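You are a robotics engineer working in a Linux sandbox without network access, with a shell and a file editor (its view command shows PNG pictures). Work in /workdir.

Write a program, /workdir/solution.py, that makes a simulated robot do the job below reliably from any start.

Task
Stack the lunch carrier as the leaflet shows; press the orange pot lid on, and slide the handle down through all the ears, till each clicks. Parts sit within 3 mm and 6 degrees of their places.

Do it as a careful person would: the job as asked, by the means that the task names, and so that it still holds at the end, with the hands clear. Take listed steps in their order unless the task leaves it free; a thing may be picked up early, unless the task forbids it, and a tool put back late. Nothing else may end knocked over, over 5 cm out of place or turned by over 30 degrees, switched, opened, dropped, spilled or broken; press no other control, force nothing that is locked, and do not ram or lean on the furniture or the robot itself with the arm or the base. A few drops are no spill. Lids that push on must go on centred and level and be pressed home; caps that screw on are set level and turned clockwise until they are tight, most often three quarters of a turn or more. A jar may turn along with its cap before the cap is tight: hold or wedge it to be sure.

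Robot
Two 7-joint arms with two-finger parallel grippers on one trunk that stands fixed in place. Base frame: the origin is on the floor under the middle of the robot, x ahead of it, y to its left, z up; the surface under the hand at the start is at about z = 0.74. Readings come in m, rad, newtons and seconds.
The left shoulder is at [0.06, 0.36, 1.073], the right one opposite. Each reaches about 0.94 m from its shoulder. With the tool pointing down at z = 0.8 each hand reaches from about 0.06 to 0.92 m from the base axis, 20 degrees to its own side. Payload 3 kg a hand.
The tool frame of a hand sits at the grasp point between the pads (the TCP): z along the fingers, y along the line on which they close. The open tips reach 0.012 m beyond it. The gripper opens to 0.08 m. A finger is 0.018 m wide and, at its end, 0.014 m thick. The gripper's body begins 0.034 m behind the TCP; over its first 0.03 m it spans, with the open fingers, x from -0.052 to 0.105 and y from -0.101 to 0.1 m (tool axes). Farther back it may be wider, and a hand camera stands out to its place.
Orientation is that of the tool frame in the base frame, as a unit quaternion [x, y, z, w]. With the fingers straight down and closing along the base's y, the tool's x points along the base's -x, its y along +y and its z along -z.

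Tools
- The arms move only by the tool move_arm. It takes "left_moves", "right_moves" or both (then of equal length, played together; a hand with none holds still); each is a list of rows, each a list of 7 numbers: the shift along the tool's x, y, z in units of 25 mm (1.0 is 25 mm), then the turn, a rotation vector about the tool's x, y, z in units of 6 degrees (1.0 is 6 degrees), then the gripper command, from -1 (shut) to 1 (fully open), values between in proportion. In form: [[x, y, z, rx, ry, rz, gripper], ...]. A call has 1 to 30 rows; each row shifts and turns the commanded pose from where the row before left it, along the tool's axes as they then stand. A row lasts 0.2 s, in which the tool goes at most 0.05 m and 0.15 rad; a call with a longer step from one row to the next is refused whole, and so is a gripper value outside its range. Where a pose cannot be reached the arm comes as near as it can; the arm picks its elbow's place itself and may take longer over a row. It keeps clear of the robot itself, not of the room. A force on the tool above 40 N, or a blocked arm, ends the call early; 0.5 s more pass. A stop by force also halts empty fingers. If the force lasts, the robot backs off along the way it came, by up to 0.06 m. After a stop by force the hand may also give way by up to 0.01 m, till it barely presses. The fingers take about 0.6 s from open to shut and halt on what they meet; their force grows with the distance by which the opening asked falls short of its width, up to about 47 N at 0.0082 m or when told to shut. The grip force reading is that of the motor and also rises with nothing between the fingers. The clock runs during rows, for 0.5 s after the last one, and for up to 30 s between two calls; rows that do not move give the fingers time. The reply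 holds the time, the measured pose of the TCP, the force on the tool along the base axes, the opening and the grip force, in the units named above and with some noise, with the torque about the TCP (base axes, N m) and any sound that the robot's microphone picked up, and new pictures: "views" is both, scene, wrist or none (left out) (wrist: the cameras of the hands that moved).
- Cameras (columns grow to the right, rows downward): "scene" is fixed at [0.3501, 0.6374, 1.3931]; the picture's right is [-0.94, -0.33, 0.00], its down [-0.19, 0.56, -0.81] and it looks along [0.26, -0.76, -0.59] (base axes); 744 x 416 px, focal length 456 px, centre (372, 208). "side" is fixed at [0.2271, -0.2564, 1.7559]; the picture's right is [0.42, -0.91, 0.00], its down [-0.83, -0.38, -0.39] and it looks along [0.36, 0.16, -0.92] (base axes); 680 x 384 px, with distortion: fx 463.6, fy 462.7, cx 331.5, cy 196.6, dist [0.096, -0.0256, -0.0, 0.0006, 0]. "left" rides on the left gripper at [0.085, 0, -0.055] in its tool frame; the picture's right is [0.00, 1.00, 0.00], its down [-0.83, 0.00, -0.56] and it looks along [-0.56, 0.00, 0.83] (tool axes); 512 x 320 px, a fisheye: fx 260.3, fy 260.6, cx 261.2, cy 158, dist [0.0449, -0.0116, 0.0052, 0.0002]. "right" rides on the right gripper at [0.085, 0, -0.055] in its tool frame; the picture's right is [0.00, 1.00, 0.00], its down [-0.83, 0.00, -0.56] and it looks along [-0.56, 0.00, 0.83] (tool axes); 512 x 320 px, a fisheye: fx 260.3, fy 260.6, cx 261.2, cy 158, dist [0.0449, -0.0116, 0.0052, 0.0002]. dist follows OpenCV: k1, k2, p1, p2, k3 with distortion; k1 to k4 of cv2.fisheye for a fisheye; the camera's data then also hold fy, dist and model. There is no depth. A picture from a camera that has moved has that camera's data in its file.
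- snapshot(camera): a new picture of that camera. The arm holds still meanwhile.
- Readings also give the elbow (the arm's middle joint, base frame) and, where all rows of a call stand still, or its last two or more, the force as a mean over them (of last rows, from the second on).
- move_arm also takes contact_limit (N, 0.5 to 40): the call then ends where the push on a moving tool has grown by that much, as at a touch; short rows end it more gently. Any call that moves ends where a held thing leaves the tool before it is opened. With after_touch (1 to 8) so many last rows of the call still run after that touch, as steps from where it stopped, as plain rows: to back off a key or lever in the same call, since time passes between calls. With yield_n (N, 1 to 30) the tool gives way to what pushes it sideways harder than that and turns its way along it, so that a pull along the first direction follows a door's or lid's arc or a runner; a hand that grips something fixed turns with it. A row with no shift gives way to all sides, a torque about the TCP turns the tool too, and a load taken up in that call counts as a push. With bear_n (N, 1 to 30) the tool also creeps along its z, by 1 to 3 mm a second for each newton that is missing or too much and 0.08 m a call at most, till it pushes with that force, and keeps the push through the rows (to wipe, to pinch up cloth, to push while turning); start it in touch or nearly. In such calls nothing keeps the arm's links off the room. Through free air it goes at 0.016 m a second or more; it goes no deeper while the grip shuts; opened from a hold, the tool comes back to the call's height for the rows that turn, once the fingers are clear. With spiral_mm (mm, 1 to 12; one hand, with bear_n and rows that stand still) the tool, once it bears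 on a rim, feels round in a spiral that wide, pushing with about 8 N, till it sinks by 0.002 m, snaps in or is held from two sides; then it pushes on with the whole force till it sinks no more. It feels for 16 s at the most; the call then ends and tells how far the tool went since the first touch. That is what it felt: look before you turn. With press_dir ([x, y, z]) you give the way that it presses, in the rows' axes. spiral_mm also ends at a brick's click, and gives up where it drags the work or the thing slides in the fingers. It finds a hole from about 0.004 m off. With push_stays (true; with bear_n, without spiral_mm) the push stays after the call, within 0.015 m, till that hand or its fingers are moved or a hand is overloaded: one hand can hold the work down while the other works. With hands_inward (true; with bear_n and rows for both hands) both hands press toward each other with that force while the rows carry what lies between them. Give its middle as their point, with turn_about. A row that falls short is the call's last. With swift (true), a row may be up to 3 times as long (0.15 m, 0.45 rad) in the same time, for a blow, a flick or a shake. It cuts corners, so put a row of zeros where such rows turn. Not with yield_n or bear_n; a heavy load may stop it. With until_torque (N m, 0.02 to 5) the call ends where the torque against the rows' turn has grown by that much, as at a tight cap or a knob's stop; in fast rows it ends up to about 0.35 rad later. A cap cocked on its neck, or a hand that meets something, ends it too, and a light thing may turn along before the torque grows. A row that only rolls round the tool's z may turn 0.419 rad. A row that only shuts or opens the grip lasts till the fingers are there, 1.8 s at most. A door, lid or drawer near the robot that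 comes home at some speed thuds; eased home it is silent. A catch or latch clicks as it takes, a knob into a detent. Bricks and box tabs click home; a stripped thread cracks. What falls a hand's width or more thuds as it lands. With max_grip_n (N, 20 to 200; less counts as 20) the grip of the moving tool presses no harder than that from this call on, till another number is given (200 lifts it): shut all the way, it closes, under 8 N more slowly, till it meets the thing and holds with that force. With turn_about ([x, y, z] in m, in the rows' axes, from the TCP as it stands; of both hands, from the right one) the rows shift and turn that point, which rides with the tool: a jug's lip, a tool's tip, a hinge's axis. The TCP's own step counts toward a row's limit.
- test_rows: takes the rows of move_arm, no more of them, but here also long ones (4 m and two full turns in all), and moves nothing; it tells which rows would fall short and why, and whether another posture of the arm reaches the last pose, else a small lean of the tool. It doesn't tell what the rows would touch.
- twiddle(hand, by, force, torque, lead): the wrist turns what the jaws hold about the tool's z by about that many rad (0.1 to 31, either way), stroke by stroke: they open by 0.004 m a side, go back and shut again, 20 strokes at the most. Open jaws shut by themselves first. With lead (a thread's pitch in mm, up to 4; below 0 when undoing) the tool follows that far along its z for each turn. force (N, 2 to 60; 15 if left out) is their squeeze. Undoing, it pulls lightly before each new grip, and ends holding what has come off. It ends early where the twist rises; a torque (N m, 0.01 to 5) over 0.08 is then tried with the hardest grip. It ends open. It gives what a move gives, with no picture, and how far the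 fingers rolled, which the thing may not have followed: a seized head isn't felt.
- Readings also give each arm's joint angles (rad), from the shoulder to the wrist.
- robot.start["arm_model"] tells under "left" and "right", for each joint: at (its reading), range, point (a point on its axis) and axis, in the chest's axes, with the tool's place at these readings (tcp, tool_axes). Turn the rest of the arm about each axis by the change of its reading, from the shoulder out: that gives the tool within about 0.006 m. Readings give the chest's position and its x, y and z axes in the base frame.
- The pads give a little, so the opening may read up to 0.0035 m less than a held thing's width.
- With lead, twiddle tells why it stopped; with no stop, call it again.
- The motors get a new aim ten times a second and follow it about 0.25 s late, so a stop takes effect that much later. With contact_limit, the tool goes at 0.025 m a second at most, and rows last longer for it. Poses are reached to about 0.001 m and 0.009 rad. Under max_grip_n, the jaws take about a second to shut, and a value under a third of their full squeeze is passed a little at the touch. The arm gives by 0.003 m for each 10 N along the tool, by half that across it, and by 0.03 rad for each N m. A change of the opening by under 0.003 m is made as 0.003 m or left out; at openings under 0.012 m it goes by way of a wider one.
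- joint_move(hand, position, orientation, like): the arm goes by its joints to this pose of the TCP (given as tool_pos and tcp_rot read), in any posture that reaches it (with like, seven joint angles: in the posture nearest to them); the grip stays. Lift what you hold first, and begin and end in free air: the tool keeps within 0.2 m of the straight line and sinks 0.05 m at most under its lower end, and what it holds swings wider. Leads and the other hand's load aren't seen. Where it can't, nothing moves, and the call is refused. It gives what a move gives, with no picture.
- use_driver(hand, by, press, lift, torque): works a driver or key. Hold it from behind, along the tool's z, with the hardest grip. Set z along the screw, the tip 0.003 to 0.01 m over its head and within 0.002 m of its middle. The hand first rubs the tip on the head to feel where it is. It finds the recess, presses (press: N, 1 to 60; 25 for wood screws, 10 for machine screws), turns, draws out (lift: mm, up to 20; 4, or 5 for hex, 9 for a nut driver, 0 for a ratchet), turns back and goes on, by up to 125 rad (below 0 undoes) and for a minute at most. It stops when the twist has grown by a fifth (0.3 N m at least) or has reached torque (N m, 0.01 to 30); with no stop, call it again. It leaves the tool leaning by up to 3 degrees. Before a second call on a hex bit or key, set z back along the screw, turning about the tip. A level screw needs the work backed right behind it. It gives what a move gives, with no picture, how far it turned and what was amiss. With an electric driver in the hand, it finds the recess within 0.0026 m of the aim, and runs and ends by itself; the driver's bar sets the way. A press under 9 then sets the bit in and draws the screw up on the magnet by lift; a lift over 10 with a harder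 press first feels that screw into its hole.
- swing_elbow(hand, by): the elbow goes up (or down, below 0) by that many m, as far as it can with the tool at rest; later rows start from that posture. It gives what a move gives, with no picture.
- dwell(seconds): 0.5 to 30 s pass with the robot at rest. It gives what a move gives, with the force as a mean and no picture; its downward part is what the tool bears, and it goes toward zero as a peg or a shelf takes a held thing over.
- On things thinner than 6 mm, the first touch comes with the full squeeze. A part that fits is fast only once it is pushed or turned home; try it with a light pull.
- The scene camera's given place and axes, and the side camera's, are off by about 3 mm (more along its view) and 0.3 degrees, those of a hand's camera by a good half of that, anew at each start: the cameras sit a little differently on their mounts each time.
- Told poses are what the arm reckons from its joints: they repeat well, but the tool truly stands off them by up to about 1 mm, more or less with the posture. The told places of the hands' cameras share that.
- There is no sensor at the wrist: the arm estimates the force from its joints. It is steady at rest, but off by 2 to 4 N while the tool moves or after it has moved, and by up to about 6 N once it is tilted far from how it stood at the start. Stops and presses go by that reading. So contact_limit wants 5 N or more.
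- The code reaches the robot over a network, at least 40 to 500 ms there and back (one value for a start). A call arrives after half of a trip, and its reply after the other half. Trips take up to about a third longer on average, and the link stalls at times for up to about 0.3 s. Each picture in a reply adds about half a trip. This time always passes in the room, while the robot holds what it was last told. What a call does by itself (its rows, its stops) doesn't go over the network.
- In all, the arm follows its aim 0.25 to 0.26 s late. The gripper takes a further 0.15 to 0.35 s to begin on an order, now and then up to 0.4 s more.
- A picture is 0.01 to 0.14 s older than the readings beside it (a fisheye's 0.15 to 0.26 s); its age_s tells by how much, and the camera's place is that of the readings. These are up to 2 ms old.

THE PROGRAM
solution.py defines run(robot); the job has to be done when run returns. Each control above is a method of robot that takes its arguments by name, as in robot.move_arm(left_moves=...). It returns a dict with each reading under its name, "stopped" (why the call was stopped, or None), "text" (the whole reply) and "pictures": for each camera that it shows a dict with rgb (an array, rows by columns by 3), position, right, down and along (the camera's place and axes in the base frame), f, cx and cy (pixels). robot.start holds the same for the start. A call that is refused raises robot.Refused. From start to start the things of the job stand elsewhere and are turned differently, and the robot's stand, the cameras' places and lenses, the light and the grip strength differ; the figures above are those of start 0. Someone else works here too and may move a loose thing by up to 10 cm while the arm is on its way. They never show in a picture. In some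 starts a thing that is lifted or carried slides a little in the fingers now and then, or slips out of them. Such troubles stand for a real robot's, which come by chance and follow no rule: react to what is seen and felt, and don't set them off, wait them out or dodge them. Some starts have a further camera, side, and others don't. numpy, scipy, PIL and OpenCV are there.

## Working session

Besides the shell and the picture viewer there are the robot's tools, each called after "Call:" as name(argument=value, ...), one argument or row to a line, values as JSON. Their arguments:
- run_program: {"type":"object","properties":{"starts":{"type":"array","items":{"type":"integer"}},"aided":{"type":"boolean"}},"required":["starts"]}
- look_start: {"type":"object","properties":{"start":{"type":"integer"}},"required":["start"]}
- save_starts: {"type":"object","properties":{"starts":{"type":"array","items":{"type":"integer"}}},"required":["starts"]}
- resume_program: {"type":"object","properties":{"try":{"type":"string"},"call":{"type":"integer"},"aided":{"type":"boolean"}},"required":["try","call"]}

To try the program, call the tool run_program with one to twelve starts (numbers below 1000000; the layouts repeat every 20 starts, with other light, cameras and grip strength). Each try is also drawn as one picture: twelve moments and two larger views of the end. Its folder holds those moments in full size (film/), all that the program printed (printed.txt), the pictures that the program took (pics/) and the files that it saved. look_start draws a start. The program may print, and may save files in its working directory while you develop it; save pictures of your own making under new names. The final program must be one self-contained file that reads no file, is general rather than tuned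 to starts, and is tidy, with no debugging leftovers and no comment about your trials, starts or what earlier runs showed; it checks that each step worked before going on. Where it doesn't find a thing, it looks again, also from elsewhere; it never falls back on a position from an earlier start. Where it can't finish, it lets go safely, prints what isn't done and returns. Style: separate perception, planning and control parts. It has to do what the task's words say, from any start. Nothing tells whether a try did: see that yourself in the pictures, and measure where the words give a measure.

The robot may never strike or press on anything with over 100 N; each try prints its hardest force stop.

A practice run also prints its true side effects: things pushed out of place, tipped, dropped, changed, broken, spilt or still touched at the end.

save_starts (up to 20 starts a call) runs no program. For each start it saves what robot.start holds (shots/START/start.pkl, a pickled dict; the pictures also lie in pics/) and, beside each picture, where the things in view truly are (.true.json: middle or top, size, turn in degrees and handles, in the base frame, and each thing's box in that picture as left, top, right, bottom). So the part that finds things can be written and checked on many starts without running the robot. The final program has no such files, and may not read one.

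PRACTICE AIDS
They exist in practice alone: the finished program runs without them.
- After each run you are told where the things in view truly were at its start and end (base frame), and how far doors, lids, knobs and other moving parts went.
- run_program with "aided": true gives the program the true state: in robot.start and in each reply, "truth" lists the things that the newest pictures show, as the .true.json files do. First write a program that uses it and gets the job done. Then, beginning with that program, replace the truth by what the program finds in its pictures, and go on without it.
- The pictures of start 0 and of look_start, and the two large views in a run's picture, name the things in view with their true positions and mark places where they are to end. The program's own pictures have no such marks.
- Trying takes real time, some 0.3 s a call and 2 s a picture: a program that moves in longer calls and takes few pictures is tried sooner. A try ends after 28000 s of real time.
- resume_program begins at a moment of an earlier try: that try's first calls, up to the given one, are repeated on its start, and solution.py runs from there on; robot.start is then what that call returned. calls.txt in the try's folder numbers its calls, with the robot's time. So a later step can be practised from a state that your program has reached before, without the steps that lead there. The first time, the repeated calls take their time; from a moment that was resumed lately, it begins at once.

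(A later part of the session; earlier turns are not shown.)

View /workdir/tmp/b.png

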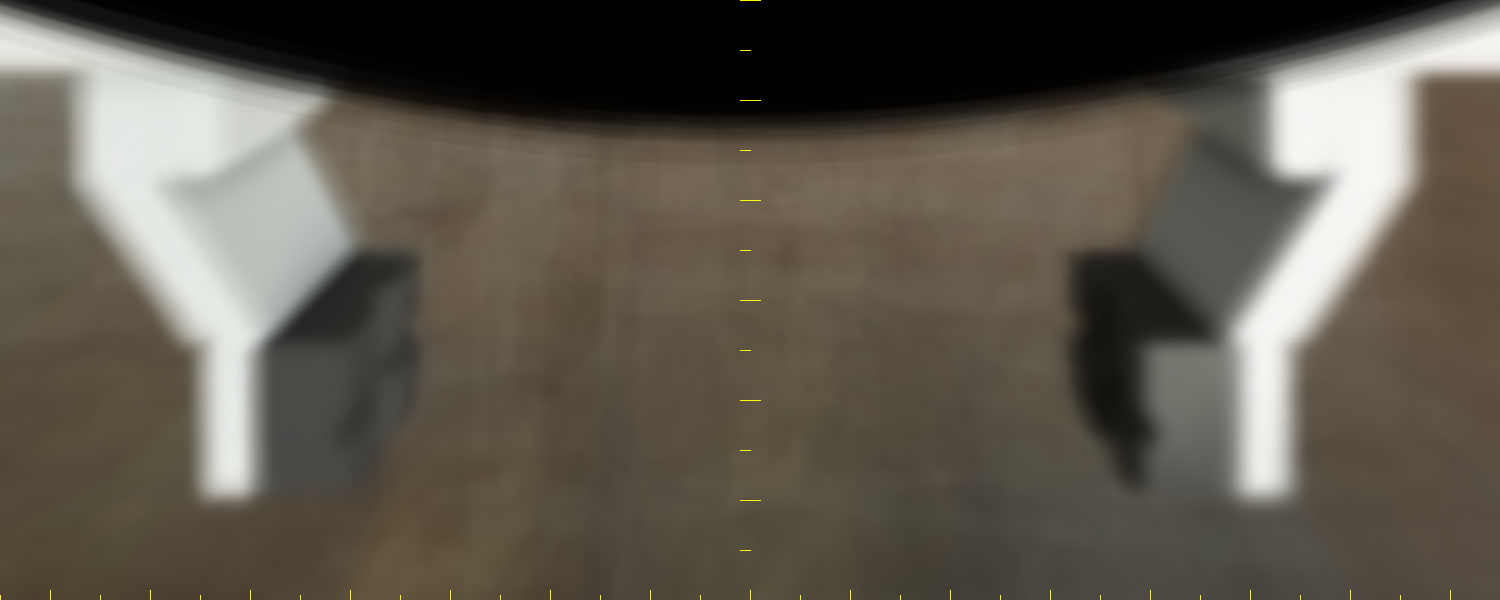

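View /workdir/tmp/a.png

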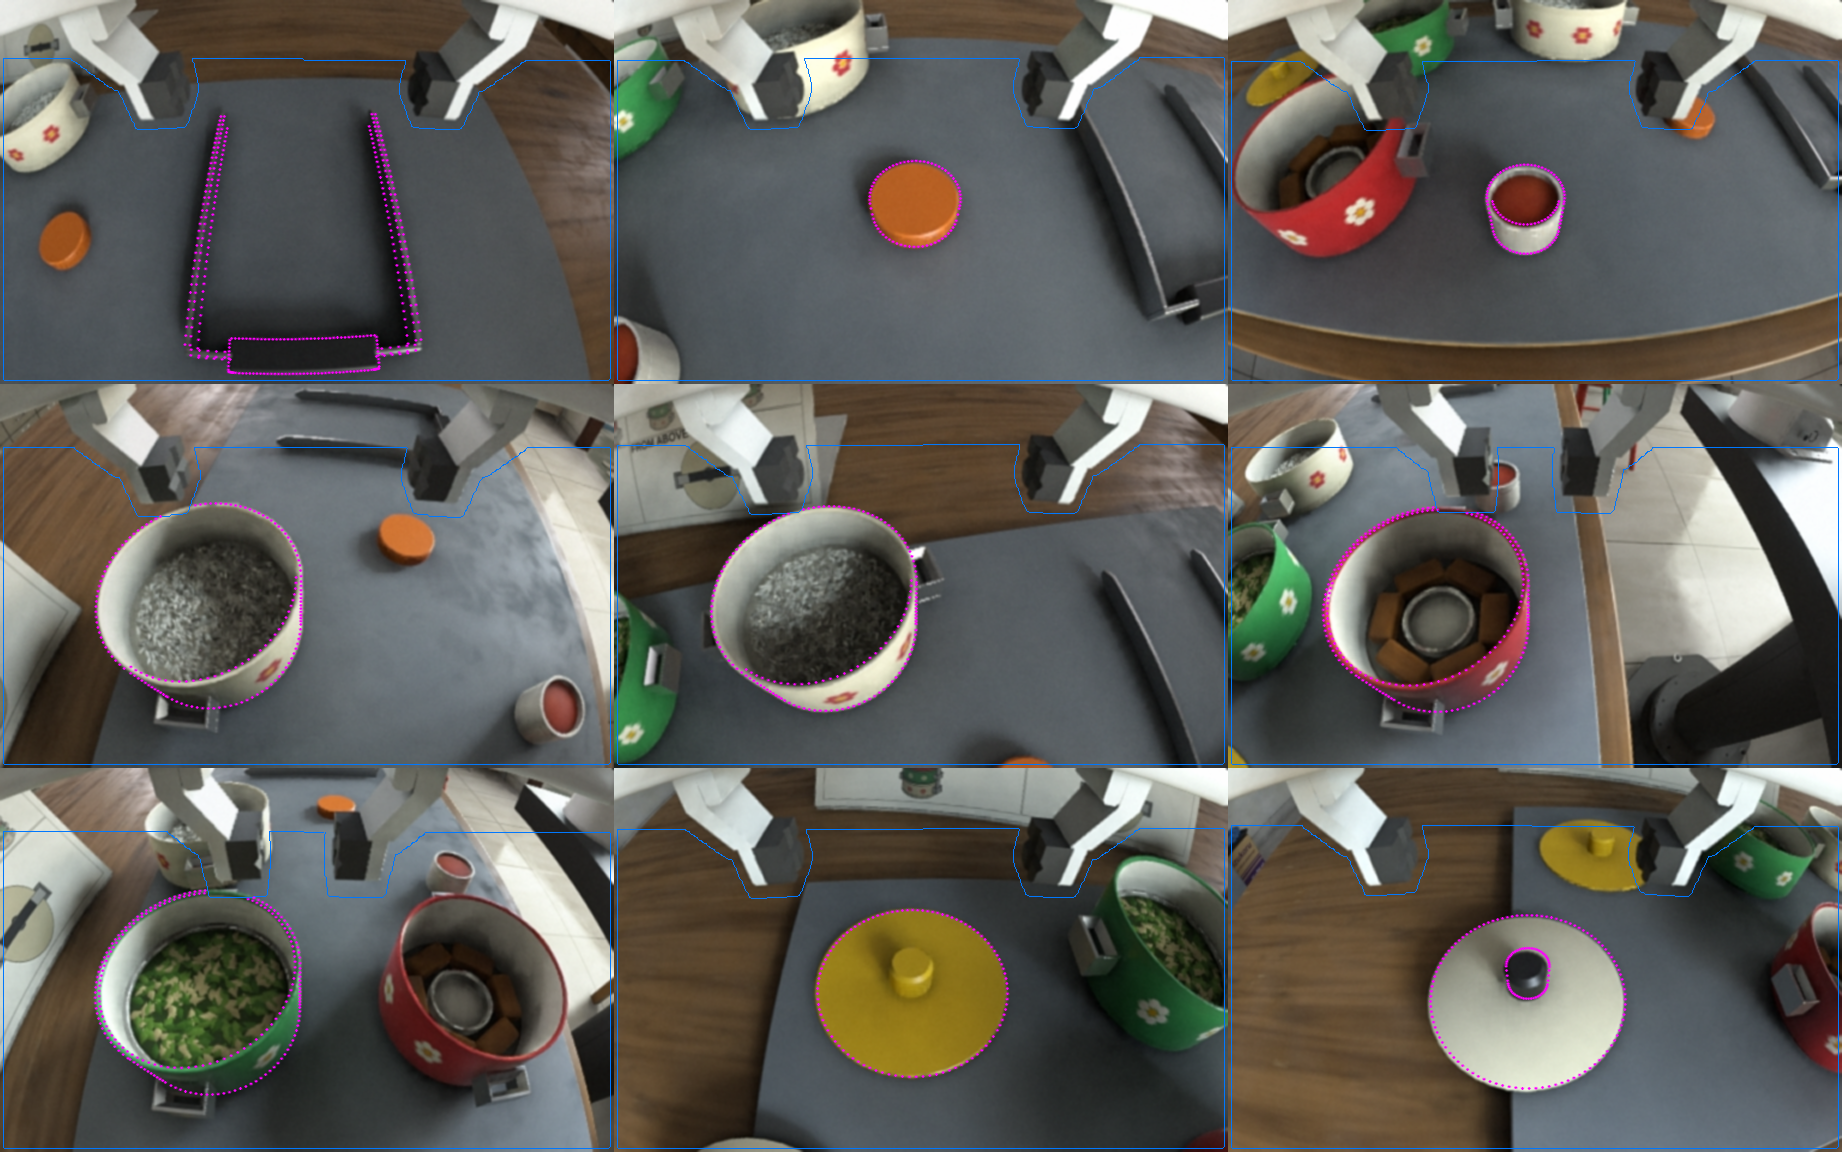

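```bash
cd /workdir && ls && cat src/10_head.py src/20_shapes.py src/30_view.py
```

```text
camlib.py
dev.py
kin.py
lib_dev.py
mont.py
pics
runs
shots
solution.py
src
start0
t1.py
t2.py
t3.py
t4.py
t5.py
tmp
tools_a.py
tools_b.py
"""Stacks the lunch carrier in the leaflet's order and slides its handle home.

The file has four parts: geometry and the shapes of the parts, perception (hand
cameras), planning (reach, grasps, free spots) and control (hands and steps).
Poses are 4x4 matrices in the base frame; units are m, rad and N.
"""
from collections import namedtuple

import cv2
import numpy as np
from scipy.spatial.transform import Rotation


# =============================================================================
# Geometry
# =============================================================================

X, Y, Z = np.eye(3)
deg = np.radians


def frame(position=(0, 0, 0), rotation=None):
    pose = np.eye(4)
    pose[:3, 3] = position
    if rotation is not None:
        pose[:3, :3] = rotation
    return pose


def shift(x=0.0, y=0.0, z=0.0):
    return frame((x, y, z))


def turn(axis, angle=1.0):
    return frame(rotation=Rotation.from_rotvec(np.multiply(axis, angle)).as_matrix())


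def inverse(pose):
    return frame(-pose[:3, :3].T @ pose[:3, 3], pose[:3, :3].T)


def apply(pose, points):
    return np.asarray(points) @ pose[:3, :3].T + pose[:3, 3]


def rotvec(pose):
    return Rotation.from_matrix(pose[:3, :3]).as_rotvec()


def nudged(pose, twist):
    """The pose shifted by twist[:3] and turned about its origin by twist[3:], in its own axes."""
    return pose @ shift(*twist[:3]) @ turn(twist[3:])


def twist_between(a, b):
    step = inverse(a) @ b
    return np.r_[step[:3, 3], rotvec(step)]


def raised(pose, height):
    return shift(z=height) @ pose


def at_height(pose, height):
    return raised(pose, height - pose[2, 3])


def upright(position, yaw=0.0):
    return frame(position) @ turn(Z, yaw)


def pointing_down(position, yaw=0.0):
    """A tool pose with the fingers down; at yaw 0 the hand's camera looks ahead."""
    return upright(position, yaw) @ turn(Y, np.pi)


def yaw_of(pose):
    """The heading of a part or tool, taken from its y axis."""
    return np.arctan2(-pose[0, 1], pose[1, 1])


def tilt_of(pose):
    return np.arccos(np.clip(pose[2, 2], -1, 1))


def wrap(angle, period=2 * np.pi):
    return (angle + period / 2) % period - period / 2


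def flat_distance(a, b):
    return float(np.linalg.norm(a[:2, 3] - b[:2, 3]))


def radial(angles):
    return np.stack([np.cos(angles), np.sin(angles), np.zeros_like(angles)], -1)


def box_corners(low, high):
    return np.array([[x, y, z] for x in (low[0], high[0]) for y in (low[1], high[1])
                     for z in (low[2], high[2])])


# =============================================================================
# The parts: their measures and the edges that they show to a camera
# =============================================================================

# Colour weights: the weighted sum of R, G and B is high on a surface of that colour.
RED = np.array([1.0, -1.0, 0.0])
GREEN = np.array([-1.0, 1.0, 0.0])
YELLOW = np.array([0.35, 0.35, -0.7])
ORANGE = np.array([0.7, 0.0, -0.7])
LIGHT = np.array([0.25, 0.25, 0.15])
DARK = -2 * LIGHT
STEEL = np.zeros(3)  # mirrors its surroundings: any change of colour counts as its edge


def edge_points(points, along, inward, colour):
    """Rows of 12 numbers: a point, the edge's direction, the way to the coloured side, its colour."""
    return np.hstack([np.broadcast_to(a, np.shape(points)) for a in (points, along, inward, colour)])


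def line_edge(start, end, inward, colour, spacing=0.003):
    start, end = np.asarray(start, float), np.asarray(end, float)
    length = np.linalg.norm(end - start)
    count = max(2, int(length / spacing))
    steps = (np.arange(count) + 0.5) / count
    return edge_points(start + steps[:, None] * (end - start), (end - start) / length, inward, colour)


def circle_edge(eye, radius, height, colour, side="all", coloured_outside=False):
    """A circle round the z axis, or the arc of it that is "near" to or "far" from the eye."""
    out = radial(np.linspace(0, 2 * np.pi, int(40 + 1200 * radius), endpoint=False))
    if side != "all":
        out = out[(out @ eye > radius) == (side == "near")]
    return edge_points(radius * out + height * Z, np.cross(Z, out), out if coloured_outside else -out, colour)


def cylinder_outline(eye, radius, low, high, colour, with_foot=True):
    edges = [circle_edge(eye, radius, high, colour, "far")]
    if with_foot:
        edges.append(circle_edge(eye, radius, low, colour, "near"))
    distance = np.hypot(eye[0], eye[1])
    if distance > 1.1 * radius and high - low > 0.008:
        for sign in (-1, 1):
            out = radial(np.arctan2(eye[1], eye[0]) + sign * np.arccos(radius / distance))
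            edges.append(line_edge(radius * out + low * Z, radius * out + high * Z, -out, colour, 0.004))
    return np.vstack(edges)


def box_edges(eye, low, high, colour, axes=(0, 1, 2), spacing=0.004):
    """The edges of a box along the given axes: its outline, and of steel also the creases."""
    low, high = np.asarray(low, float), np.asarray(high, float)
    edges = [np.zeros((0, 12))]
    for axis in axes:
        a, b = (axis + 1) % 3, (axis + 2) % 3
        for end_a, sign_a in ((low, -1), (high, 1)):
            for end_b, sign_b in ((low, -1), (high, 1)):
                faces_seen = int(sign_a * (eye[a] - end_a[a]) > 0) + int(sign_b * (eye[b] - end_b[b]) > 0)
                if faces_seen == 1 or (faces_seen == 2 and not colour.any()):
                    start, end, inward = low.copy(), high.copy(), np.zeros(3)
                    start[[a, b]] = end[[a, b]] = end_a[a], end_b[b]
                    inward[[a, b]] = -sign_a, -sign_b
                    edges.append(line_edge(start, end, inward, colour, spacing))
    return np.vstack(edges)


Cylinder = namedtuple("Cylinder", "radius low high")


def hidden_by(cylinder, eye, points):
    """Which sight lines from the eye to the points cross the wall or the floor of a cylinder."""
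    ray = points - eye
    a = np.maximum((ray[:, :2] ** 2).sum(1), 1e-12)
    b = ray[:, :2] @ eye[:2]
    square = b * b - a * (eye[:2] @ eye[:2] - cylinder.radius ** 2)
    hidden = np.zeros(len(points), bool)
    for sign in (-1, 1):
        t = (-b + sign * np.sqrt(np.maximum(square, 0))) / a
        z = eye[2] + t * ray[:, 2]
        hidden |= (square > 0) & (t > 0) & (t < 0.985) & (z > cylinder.low) & (z < cylinder.high)
    t = (cylinder.low - eye[2]) / np.where(abs(ray[:, 2]) > 1e-9, ray[:, 2], 1e-9)
    on_floor = np.linalg.norm(eye[:2] + t[:, None] * ray[:, :2], axis=1) < cylinder.radius
    return hidden | (on_floor & (t > 0) & (t < 0.985))


class RoundPart:
    """A part that is round about its z axis, with its origin in the middle of its foot."""

    has_ears = False

    def __init__(self, name, hue, colour):
        self.name, self.hue, self.colour = name, hue, colour

    def __repr__(self):
        return self.name


class Tin(RoundPart):
    """A tin; its ears lie on its x axis, and a flower is painted every 60 degrees from there."""

    radius, height, inner_radius, foot = 0.055, 0.054, 0.0526, 0.006
    ear_reach, ear_half_width, ear_low, ear_high = 0.0705, 0.0127, 0.0255, 0.0415
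    flower_height = 0.027
    solids = [Cylinder(radius, foot, height)]
    has_ears = True

    def edges(self, eye):
        rim_side = "near" if self.hue == "cream" else "all"
        return np.vstack([cylinder_outline(eye, self.radius, self.foot, self.height, self.colour),
                          circle_edge(eye, self.inner_radius, self.height, self.colour, rim_side, True)])

    def ear_edges(self, eye):
        edges = []
        for sign in (-1, 1):
            near, far = sorted((sign * self.radius, sign * self.ear_reach))
            low, high = (near, -self.ear_half_width, self.ear_low), (far, self.ear_half_width, self.ear_high)
            edges.append(box_edges(eye, low, high, STEEL, spacing=0.002))
        edges = np.vstack(edges)
        clear_of_wall = abs(edges[:, 0]) > self.radius + 0.0015
        return edges[clear_of_wall & ~hidden_by(Cylinder(self.radius + 0.001, 0, self.height), eye, edges[:, :3])]


class InnerLid(RoundPart):
    radius, height, thickness, knob_radius = 0.0515, 0.019, 0.002, 0.0105
    solids = [Cylinder(radius, 0, thickness), Cylinder(knob_radius, thickness, height)]

    def edges(self, eye):
        return cylinder_outline(eye, self.radius, 0, self.thickness, self.colour)


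class TopLid(RoundPart):
    radius, height, foot, brim, knob_radius, knob_low = 0.055, 0.033, 0.006, 0.008, 0.0107, 0.016
    solids = [Cylinder(radius, foot, brim), Cylinder(knob_radius, knob_low, height)]

    def edges(self, eye):
        return np.vstack([cylinder_outline(eye, self.radius, self.foot, self.brim, self.colour),
                          cylinder_outline(eye, self.knob_radius, self.knob_low, self.height - 0.002, DARK)])


class Pot(RoundPart):
    radius, height, inner_radius = 0.019, 0.028, 0.0165
    solids = [Cylinder(radius, 0, height)]

    def edges(self, eye):
        return np.vstack([cylinder_outline(eye, self.radius, 0, self.height, self.colour),
                          circle_edge(eye, self.inner_radius, self.height, -RED, "near", True)])


class PotLid(RoundPart):
    radius, height = 0.022, 0.011
    solids = [Cylinder(radius, 0, height)]

    def edges(self, eye):
        return cylinder_outline(eye, self.radius, 0, self.height, self.colour)


class Handle:
    """The strap handle. Origin: the middle of its grip; x along the grip, the legs along -z."""

    name, has_ears, solids = "handle", False, []
    half_span, strap, half_width, leg_length = 0.0625, 0.003, 0.007, 0.192
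    grip = np.array([0.039, 0.0075, 0.009])  # half measures

    def __repr__(self):
        return self.name

    def edges(self, eye):
        edges = [box_edges(eye, -self.grip, self.grip, DARK, spacing=0.002)]
        half = self.strap / 2
        for sign in (-1, 1):
            x = sign * self.half_span
            edges.append(box_edges(eye, (x - half, -self.half_width, 0.010 - self.leg_length),
                                   (x + half, self.half_width, -half), STEEL, axes=[2], spacing=0.005))
            near, far = sorted((sign * self.grip[0], x))
            edges.append(box_edges(eye, (near, -self.half_width, -half), (far, self.half_width, half),
                                   STEEL, axes=[0]))
        return np.vstack(edges)


CREAM_TIN = Tin("cream tin", "cream", LIGHT)
GREEN_TIN = Tin("green tin", "green", GREEN)
RED_TIN = Tin("red tin", "red", RED)
INNER_LID = InnerLid("yellow inner lid", "yellow", YELLOW)
TOP_LID = TopLid("cream top lid", "cream", LIGHT)
POT = Pot("sambal pot", "cream", LIGHT)
POT_LID = PotLid("orange pot lid", "orange", ORANGE)
HANDLE = Handle()
PARTS = [CREAM_TIN, GREEN_TIN, INNER_LID, RED_TIN, POT, POT_LID, TOP_LID, HANDLE]


# =============================================================================
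# Perception
# =============================================================================

def gripper_blocks(opening):
    """Corners (tool frame) of convex blocks that cover the gripper as its own camera sees it."""
    blocks = [box_corners((-0.02, -0.10, -0.045), (0.02, 0.10, -0.034))]
    for sign in (-1, 1):
        place = shift(y=sign * opening / 2) @ np.diag([1, sign, 1, 1])
        pad = box_corners((-0.0095, -0.0005, -0.007), (0.0095, 0.0155, 0.0125))
        bend = box_corners((-0.011, 0.008, -0.008), (0.011, 0.016, -0.006))
        root = box_corners((-0.011, 0.012, -0.036), (0.011, 0.028, -0.022))
        blocks += [apply(place, pad), apply(place, np.vstack([bend, root]))]
    return blocks


class View:
    """A picture of a hand camera. `mount` is the shared correction of that camera's told pose."""

    def __init__(self, picture, tool, opening, mount):
        self.rgb = cv2.GaussianBlur(np.asarray(picture["rgb"], np.float32), (0, 0), 0.7)
        u, _, vt = np.linalg.svd(np.array([picture["right"], picture["down"], picture["along"]], float).T)
        self.told = frame(picture["position"], u @ vt)
        self.focal = np.array([picture["f"], picture.get("fy", picture["f"])])
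        self.centre = np.array([picture["cx"], picture["cy"]])
        self.distortion = np.array(picture.get("dist", np.zeros(4)), float)[:4]
        self.tool, self.opening, self.mount = tool, opening, mount
        self._free = None

    @property
    def pose(self):
        return nudged(self.told, self.mount)

    def pixels(self, points):
        local = apply(inverse(self.pose), points)
        off_axis = np.hypot(local[..., 0], local[..., 1]) + 1e-12
        angle = np.arctan2(off_axis, local[..., 2])
        bent = angle * np.polyval([*self.distortion[::-1], 1], angle ** 2)
        return local[..., :2] * (bent / off_axis)[..., None] * self.focal + self.centre

    def sample(self, pixels, image=None):
        """The picture (or a map of its size) at a 2D array of pixel positions."""
        pixels = pixels.astype(np.float32)
        return cv2.remap(self.rgb if image is None else image, pixels[..., 0], pixels[..., 1], cv2.INTER_LINEAR)

    @property
    def free(self):
        """1 where the picture shows the room, 0 on the gripper and at the border."""
        if self._free is None:
            mask = np.ones(self.rgb.shape[:2], np.uint8)
            for block in gripper_blocks(self.opening):
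                fine = (block[:, None] + np.linspace(0, 1, 9)[:, None, None, None] * (block - block[:, None]))
                outline = np.clip(self.pixels(apply(self.tool, fine.reshape(-1, 3))), -2000, 2000)
                cv2.fillConvexPoly(mask, cv2.convexHull(outline.round().astype(np.int32)), 0)
            mask = cv2.erode(mask, np.ones((7, 7), np.uint8), borderType=cv2.BORDER_CONSTANT, borderValue=0)
            self._free = mask.astype(np.float32)
        return self._free

    def shows(self, points, others=()):
        """Which points are in the picture and hidden neither by the gripper nor by other parts."""
        if not len(points):
            return np.zeros(0, bool)
        seen = self.sample(self.pixels(points)[None], self.free)[0] > 0.5
        eye = self.pose[:3, 3]
        for part, pose in others:
            into = inverse(pose)
            for solid in part.solids:
                padded = Cylinder(solid.radius + 0.001, solid.low, solid.high)
                seen &= ~hidden_by(padded, apply(into, eye), apply(into, points))
        return seen


def edge_profiles(view, edges, pose, offsets):
    """The strength of each model edge in the picture, at offsets (px) across it.

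    Also gives how far each point would move across its edge (px) for each metre it is shifted.
    """
    points = apply(pose, edges[:, :3])
    pixels = view.pixels(points)
    slopes = np.stack([view.pixels(points + 1e-5 * axis) - pixels for axis in np.eye(3)], -1) / 1e-5
    along = np.einsum("nij,nj->ni", slopes, edges[:, 3:6] @ pose[:3, :3].T)
    inward = np.einsum("nij,nj->ni", slopes, edges[:, 6:9] @ pose[:3, :3].T)
    along /= np.linalg.norm(along, axis=1, keepdims=True) + 1e-9
    across = along[:, ::-1] * [1, -1]
    across *= np.where((across * inward).sum(1) < 0, -1, 1)[:, None]
    line = pixels[:, None] + offsets[None, :, None] * across[:, None]
    change = sum(view.sample(line + 0.75 * across[:, None] + k * along[:, None])
                 - view.sample(line - 0.75 * across[:, None] + k * along[:, None]) for k in (-1, 0, 1)) / 4.5
    colour = edges[:, 9:12]
    strength = np.where(colour.any(1)[:, None], np.einsum("nkc,nc->nk", change, colour),
                        np.linalg.norm(change, axis=2) / 1.7)
    return strength, np.einsum("ni,nij->nj", across, slopes)


EDGE_LEVEL = 2.0  # grey levels per pixel at which an edge counts half


def match_edges(view, edges, pose, reach):
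    """For each model edge point: the offset (px) of the picture's edge, a weight, and the slope."""
    offsets = np.arange(-reach - 0.5, reach + 0.51, 0.5)
    strength, slopes = edge_profiles(view, edges, pose, offsets)
    before, middle, after = strength[:, :-2], strength[:, 1:-1], strength[:, 2:]
    peaks = np.where((middle > before) & (middle >= after), np.maximum(middle, 0), 0)
    best = (np.sqrt(peaks) * np.exp(-0.5 * (offsets[1:-1] / reach) ** 2)).argmax(1)
    before, middle, after, peak = (a[np.arange(len(best)), best] for a in (before, middle, after, peaks))
    fine = 0.25 * (after - before) / np.maximum(2 * middle - before - after, 1e-6)
    return offsets[1:-1][best] + np.clip(fine, -0.25, 0.25), peak ** 2 / (peak ** 2 + EDGE_LEVEL ** 2), slopes


def twist_rows(pose, points, slopes):
    """How the points move across their edges when they ride with a twist of the pose."""
    local = slopes @ pose[:3, :3]
    return np.hstack([local, np.cross(apply(inverse(pose), points), local)])


class Track:
    """A shape that is being fitted to pictures, held loosely (by `spread`) at its expected pose."""

    def __init__(self, edges_of, pose, views, spread, others=(), behind_gripper=True):
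        self.edges_of, self.expected, self.pose, self.views = edges_of, pose, pose, views
        self.spread, self.others, self.behind_gripper = np.asarray(spread, float), others, behind_gripper
        self.support = self.share = 0.0

    def visible_edges(self, view, pose):
        edges = self.edges_of(apply(inverse(pose), view.pose[:3, 3]))
        if not self.behind_gripper:
            return edges, 1.0
        seen = view.shows(apply(pose, edges[:, :3]), self.others)
        return edges[seen], seen.mean() if len(seen) else 0.0

    def measure(self, reach):
        """Offsets, weights and their slopes by the shape's and by the camera's twist."""
        found, self.share = [np.zeros((0, 14))], 0.0
        for view in self.views:
            edges, share = self.visible_edges(view, self.pose)
            self.share = max(self.share, share)
            if len(edges) > 3:
                offsets, weights, slopes = match_edges(view, edges, self.pose, reach)
                points = apply(self.pose, edges[:, :3])
                found.append(np.column_stack([offsets, weights, twist_rows(self.pose, points, slopes),
                                              -twist_rows(view.pose, points, slopes)]))
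        found = np.vstack(found)
        self.support = float(np.mean(found[:, 1] * (abs(found[:, 0]) < 1.2))) if len(found) else 0.0
        return found


MOUNT_SPREAD = np.array([0.003] * 3 + [0.005] * 3)


def fit(tracks, reaches=(8, 5, 3, 2), mount=None):
    """Moves the tracks (and the camera's mount, if given) until their edges lie on the pictures'."""
    size = 6 * len(tracks) + 6
    for reach in reaches:
        data, blocks = [], []
        for index, track in enumerate(tracks):
            data.append(track.measure(reach))
            block = np.zeros((len(data[-1]), size))
            block[:, 6 * index:6 * index + 6] = data[-1][:, 2:8]
            if mount is not None:
                block[:, -6:] = data[-1][:, 8:]
            blocks.append(block)
        (offsets, weights), rows = np.vstack(data)[:, :2].T, np.vstack(blocks)
        stiffness = np.concatenate([t.spread for t in tracks] + [MOUNT_SPREAD]) ** -2
        strayed = np.concatenate([twist_between(t.expected, t.pose) for t in tracks]
                                 + [np.zeros(6) if mount is None else mount])
        step = np.zeros(size)
        for scale in np.geomspace(reach, max(0.5, reach / 5), 5):
            robust = weights / (1 + ((offsets - rows @ step) / scale) ** 2) ** 2
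            step = np.linalg.solve(rows.T @ (rows * robust[:, None]) + np.diag(stiffness),
                                   rows.T @ (robust * offsets) - stiffness * strayed)
        for index, track in enumerate(tracks):
            track.pose = nudged(track.pose, step[6 * index:6 * index + 6])
        if mount is not None:
            mount += step[-6:]
    for track in tracks:
        track.measure(2)
```

```bash
cd /workdir && cat dev.py t5.py kin.py lib_dev.py mont.py && cat solution.py && ls runs
```

```text
import glob,pickle,types,sys
_m={}
exec(compile(''.join(open(f).read() for f in sorted(glob.glob('/workdir/src/*.py'))),'/workdir/tmp/built.py','exec'),_m)
open('/workdir/tmp/built.py','w').write(''.join(open(f).read() for f in sorted(glob.glob('/workdir/src/*.py'))))
globals().update({k:v for k,v in _m.items() if not k.startswith('__')})
np.set_printoptions(precision=2,suppress=True,linewidth=170)
NAMES={'cream rice tin':CREAM_TIN,'green vegetable tin':GREEN_TIN,'red tempeh tin':RED_TIN,'yellow inner lid':INNER_LID,'cream top lid':TOP_LID,'sambal pot':POT,'orange pot lid':POT_LID,'strap handle':HANDLE}
def true_poses(T):
    out={}
    for n,t in T.items():
        if n not in NAMES: continue
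        p=NAMES[n]; c=np.array(t['centre'])
        if p is HANDLE: out[p]=upright([c[0],c[1],0.7595],deg(t['yaw']))@turn(X,np.pi/2)@shift(z=0.0915)
        else:
            if t['tilt']>2: continue
            out[p]=upright([c[0],c[1],t['foot_top_z'][0]],deg(t['yaw']))
    return out
def tool_of(r,h): return frame(r[h+'_tool_pos'],Rotation.from_quat(r[h+'_tcp_rot']).as_matrix())
def dataset(pattern='runs/006_start*/data.pkl'):
    for f in sorted(glob.glob(pattern)):
        D=[d for d in pickle.load(open(f,'rb')) if d['cam'] in('left','right')]; M={'left':np.zeros(6),'right':np.zeros(6)}
        for d in D:
            d['view']=View(d['pic'],tool_of(d['read'],d['cam']),d['read'][d['cam']+'_opening'],M[d['cam']]); d['poses']=true_poses(d['truth'])
        yield f.split('/')[1],D,M
def draw(view,tracks,scale=2,mask=True):
    im=cv2.resize(np.clip(view.rgb,0,255).astype(np.uint8),None,fx=scale,fy=scale,interpolation=cv2.INTER_CUBIC)
    if mask:
        m=cv2.resize(view.free,None,fx=scale,fy=scale,interpolation=cv2.INTER_NEAREST); im[cv2.Canny((m*255).astype(np.uint8),50,100)>0]=(0,120,255)
    for t in tracks:
        e,_=t.visible_edges(view,t.pose)
        if len(e):
            for u in (view.pixels(apply(t.pose,e[:,:3]))+0.5)*scale-0.5: cv2.circle(im,tuple(int(round(k*16)) for k in u),12,(255,0,255),-1,cv2.LINE_AA,4)
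    return im[::-1,::-1]
def save(ims,cols,path='tmp/a.png'):
    ims=list(ims)
    while len(ims)%cols: ims.append(np.zeros_like(ims[0]))
    cv2.imwrite(path,np.vstack([np.hstack(ims[j:j+cols]) for j in range(0,len(ims),cols)])[:,:,::-1])
from dev import *
acc=[];CAL={};ims=[]
for name,D,M in dataset():
    for h in M:
        groups={}
        for d in D:
            if d['cam']!=h: continue
            for p,T in d['poses'].items():
                if p in (HANDLE,POT,TOP_LID) or (d['tag']!='survey' and NAMES.get(d['tag']) is not p) : continue
                if name in('006_start22','006_start28') and p in (CREAM_TIN,GREEN_TIN): continue
                groups.setdefault(p,(T,[]))[1].append(d['view'])
        o=D[-1]['poses']
        tr=[Track(p.edges,T,V,[0.0003,0.0003,0.0001,1e-4,1e-4,1e-4],[(q,U) for q,U in o.items() if q is not p]) for p,(T,V) in groups.items()]
        fit(tr,(12,10,8,5,3,2,2),M[h]); CAL[name,h]=M[h].copy()
        print(name,h,M[h]*1000,np.array([t.support for t in tr]))
        for d in D:
            v=d['view']; v._free=None
            if d['cam']==h and d['tag']=='survey':
                yy,zz=np.meshgrid(np.arange(-0.075,0.075,0.0001),np.arange(-0.04,0.02,0.0001))
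                acc.append(v.sample(v.pixels(apply(v.tool,np.stack([0*yy+0.009,-yy,zz],-1)))))
    if name=='006_start26':
        for d in D[2:]:
            if d['tag']!='survey': ims.append(draw(d['view'],[Track(p.edges,T,[],np.ones(6)) for p,T in d['poses'].items() if p is NAMES[d['tag']]],1.2))
pickle.dump(CAL,open('tmp/cal.pkl','wb'))
print(np.mean(list(CAL.values()),0)*1000,np.std(list(CAL.values()),0)*1000)
m=np.mean(acc,0).astype(np.uint8)
for k in range(0,1500,50): cv2.line(m,(k,590 if k%100==50 else 595),(k,599),(255,255,0))
for k in range(0,600,50): cv2.line(m,(740,k),(760 if k%100==0 else 750,k),(255,255,0))
cv2.imwrite('tmp/b.png',m[:,:,::-1]); np.save('tmp/fing.npy',np.mean(acc,0)); save(ims,3)
import numpy as np,pickle
from scipy.spatial.transform import Rotation as Rot
def rodr(a,t):
    K=np.array([[0,-a[2],a[1]],[a[2],0,-a[0]],[-a[1],a[0],0]]); return np.eye(3)+np.sin(t)*K+(1-np.cos(t))*K@K
class Kin:
    def __init__(s,start,h):
        m=start['arm_model'][h]; s.at=np.array(m['at']); s.rng=np.array(m['range']); s.pt=np.array(m['point'])+start['chest position']
        s.ax=np.array(m['axis']); s.ax/=np.linalg.norm(s.ax,axis=1)[:,None]; s.tcp=np.array(m['tcp'])+start['chest position']; s.R0=np.array(m['tool_axes']).T
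    def fk(s,q):
        R=np.eye(3);t=np.zeros(3);P=[];A=[]
        for i in range(7):
            P.append(R@s.pt[i]+t);A.append(R@s.ax[i]); Ri=rodr(s.ax[i],q[i]-s.at[i]); t=t+R@(s.pt[i]-Ri@s.pt[i]); R=R@Ri
        return R@s.tcp+t,R@s.R0,np.array(P),np.array(A)
    def ik(s,p,R,q,it=60):
        q=np.array(q,float); mid=s.rng.mean(1); half=(s.rng[:,1]-s.rng[:,0])/2
        for _ in range(it):
            x,Q,P,A=s.fk(q); e=np.r_[p-x,0.3*Rot.from_matrix(R@Q.T).as_rotvec()]
            J=np.vstack([np.cross(A,x-P).T,0.3*A.T]); Ji=J.T@np.linalg.inv(J@J.T+1e-4*np.eye(6))
            g=-((q-mid)/half)**7*0.3
            d=Ji@e+(np.eye(7)-Ji@J)@g; d*=min(1,0.3/abs(d).max()); q=np.clip(q+d,s.rng[:,0],s.rng[:,1])
        x,Q,P,A=s.fk(q)
        ok=np.linalg.norm(p-x)<0.002 and Rot.from_matrix(R@Q.T).magnitude()<0.01
        return q,ok,np.minimum(q-s.rng[:,0],s.rng[:,1]-q).min()
import numpy as np
from scipy.spatial.transform import Rotation as Rot
def pose(r,h): return np.array(r[h+'_tool_pos']), Rot.from_quat(r[h+'_tcp_rot']).as_matrix()
def down(yaw):
    return Rot.from_euler('z',yaw,degrees=True).as_matrix()@np.diag([-1.,1,-1])
def rows_to(p0,R0,p1,R1,g,step=0.04,astep=0.13):
    rv=Rot.from_matrix(R0.T@R1).as_rotvec()
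    n=int(max(1,np.ceil(np.linalg.norm(p1-p0)/step),np.ceil(np.linalg.norm(rv)/astep)))
    rows=[];R=R0
    for i in range(n):
        rows.append([*(R.T@(p1-p0)/n/0.025),*(rv/n/np.radians(6)),g]);R=R@Rot.from_rotvec(rv/n).as_matrix()
    return [[float(x) for x in r] for r in rows]
class A:
    def __init__(s,robot): s.robot=robot; s.r=robot.start; s.g={'left':1,'right':1}
    def go(s,h,p,R,views='none',g=None,step=0.04,**kw):
        if g is not None: s.g[h]=g
        p0,R0=pose(s.r,h)
        rows=rows_to(p0,R0,np.array(p,float),R,s.g[h],step)
        while rows:
            a={h+'_moves':rows[:30]}; rows=rows[30:]
            if not rows and views!='none': a['views']=views
            s.r=s.robot.move_arm(**a,**kw)
            if s.r['stopped']: break
        p1,R1=pose(s.r,h)
        print(h,'err',np.round((p1-p)*1000,1),np.round(np.degrees(Rot.from_matrix(R1@R.T).as_rotvec()),2),s.r['stopped'],'t',s.r['time'],'F',s.r[h+'_ft_force'],'op',s.r[h+'_opening'],s.r[h+'_grasp_force'])
        return s.r
    def snap(s,c):
        r=s.robot.snapshot(camera=c); s.last_snap=r; return r['pictures'][c]
def campose(target,dist,yaw,pitch):
    """tool pose so that the camera looks at target; pitch: tool tilt about its y"""
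    R=down(yaw)@Rot.from_euler('y',pitch,degrees=True).as_matrix()
    al=R@np.array([-0.56,0,0.828])
    c=np.array(target)-al*dist
    return c-R@np.array([0.085,0,-0.055]),R
def tr(r,name):
    for t in r['truth']:
        if name in t['name']: return t
import sys,cv2,numpy as np
# usage: mont.py out cols scale rot files...
out,cols,sc,rot=sys.argv[1],int(sys.argv[2]),float(sys.argv[3]),int(sys.argv[4])
ims=[]
for f in sys.argv[5:]:
    im=cv2.imread(f)
    if rot: im=im[::-1,::-1]
    im=cv2.resize(im,None,fx=sc,fy=sc,interpolation=cv2.INTER_CUBIC if sc>1 else cv2.INTER_AREA)
    cv2.putText(im,f.split('/')[-1][:-4],(3,14),0,0.5,(0,255,255),1)
    ims.append(im)
H=max(i.shape[0] for i in ims);W=max(i.shape[1] for i in ims)
ims=[cv2.copyMakeBorder(i,0,H-i.shape[0],0,W-i.shape[1],0) for i in ims]
while len(ims)%cols: ims.append(np.zeros_like(ims[0]))
cv2.imwrite(out,np.vstack([np.hstack(ims[j:j+cols]) for j in range(0,len(ims),cols)]))
import numpy as np
from scipy.spatial.transform import Rotation as Rot
def pose(r,h): return np.array(r[h+'_tool_pos']), Rot.from_quat(r[h+'_tcp_rot']).as_matrix()
def down(yaw):
    return Rot.from_euler('z',yaw,degrees=True).as_matrix()@np.diag([-1.,1,-1])
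def rows_to(p0,R0,p1,R1,g,step=0.04,astep=0.13):
    rv=Rot.from_matrix(R0.T@R1).as_rotvec()
    n=int(max(1,np.ceil(np.linalg.norm(p1-p0)/step),np.ceil(np.linalg.norm(rv)/astep)))
    rows=[];R=R0
    for i in range(n):
        rows.append([*(R.T@(p1-p0)/n/0.025),*(rv/n/np.radians(6)),g]);R=R@Rot.from_rotvec(rv/n).as_matrix()
    return [[float(x) for x in r] for r in rows]
class A:
    def __init__(s,robot): s.robot=robot; s.r=robot.start; s.g={'left':1,'right':1}
    def go(s,h,p,R,views='none',g=None,step=0.04,**kw):
        if g is not None: s.g[h]=g
        p0,R0=pose(s.r,h)
        rows=rows_to(p0,R0,np.array(p,float),R,s.g[h],step)
        while rows:
            a={h+'_moves':rows[:30]}; rows=rows[30:]
            if not rows and views!='none': a['views']=views
            s.r=s.robot.move_arm(**a,**kw)
            if s.r['stopped']: break
        p1,R1=pose(s.r,h)
        print(h,'err',np.round((p1-p)*1000,1),np.round(np.degrees(Rot.from_matrix(R1@R.T).as_rotvec()),2),s.r['stopped'],'t',s.r['time'],'F',s.r[h+'_ft_force'],'op',s.r[h+'_opening'],s.r[h+'_grasp_force'])
        return s.r
    def snap(s,c):
        r=s.robot.snapshot(camera=c); s.last_snap=r; return r['pictures'][c]
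def campose(target,dist,yaw,pitch):
    """tool pose so that the camera looks at target; pitch: tool tilt about its y"""
    R=down(yaw)@Rot.from_euler('y',pitch,degrees=True).as_matrix()
    al=R@np.array([-0.56,0,0.828])
    c=np.array(target)-al*dist
    return c-R@np.array([0.085,0,-0.055]),R
def tr(r,name):
    for t in r['truth']:
        if name in t['name']: return t
SH={'left':np.array([0.06,0.36]),'right':np.array([0.06,-0.36])}
PARK={'left':[0.38,0.5,1.08],'right':[0.38,-0.55,1.08]}
def run(robot):
    a=A(robot); T={t['name']:t for t in robot.start['truth']}
    import io,contextlib,pickle
    D=[]
    def keep(tag,r):
        for t in r.get('truth',[]): T[t['name']]=t
        for c,p in r['pictures'].items():
            D.append(dict(tag=tag,cam=c,pic=p,truth=dict(T),read={k:v for k,v in a.r.items() if k not in('pictures','truth','text')}))
    def go(*x,**k):
        with contextlib.redirect_stdout(io.StringIO()): r=a.go(*x,**k)
        if r['stopped']: print('STOP',r['stopped'])
    keep('start',robot.start)
    for cx in (0.62,0.48):
        for h,y in (('left',0.17),('right',-0.27)):
            R=down(0)@Rot.from_euler('y',25,degrees=True).as_matrix()
            go(h,np.array([cx,y,1.15])-R@[0.085,0,-0.055],R); keep('survey',robot.snapshot(camera=h))
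    go('left',PARK['left'],down(0))
    last='right'
    for n in ['strap handle','orange pot lid','sambal pot','cream rice tin','cream rice tin','red tempeh tin','green vegetable tin','yellow inner lid','cream top lid']:
        h='right' if n[:7] in ('strap h','orange ','sambal ','cream r') else 'left'
        if last!=h: go(last,PARK[last],down(0))
        last=h; t=T[n]; c=np.array(t['centre']); top=t['foot_top_z'][1]; psi=0; g=c.copy(); g[2]=top+0.07; op=0.08
        if n.endswith('tin'):
            psi=(t['yaw']+90)%180-90
            if D[-1]['tag']==n: psi=psi+(70 if psi<0 else -70)
            opts=[g+sg*0.054*down(psi)[:,1] for sg in(1,-1)]; g=min(opts,key=lambda o:np.linalg.norm(o[:2]-SH[h])); op=0.024 if n[0]!='c' else 0.08
        elif 'handle' in n: g[0]-=0.02; g[2]=0.88
        go(h,g,down(psi),g=op/0.04-1); keep(n,robot.snapshot(camera=h))
    pickle.dump(D,open('data.pkl','wb'))
002_start1
003_start1
004_start1
005_start0
005_start2
005_start3
005_start7
006_start20
006_start21
006_start22
006_start23
006_start24
006_start25
006_start26
006_start27
006_start28
006_start29
006_start32
006_start34
```

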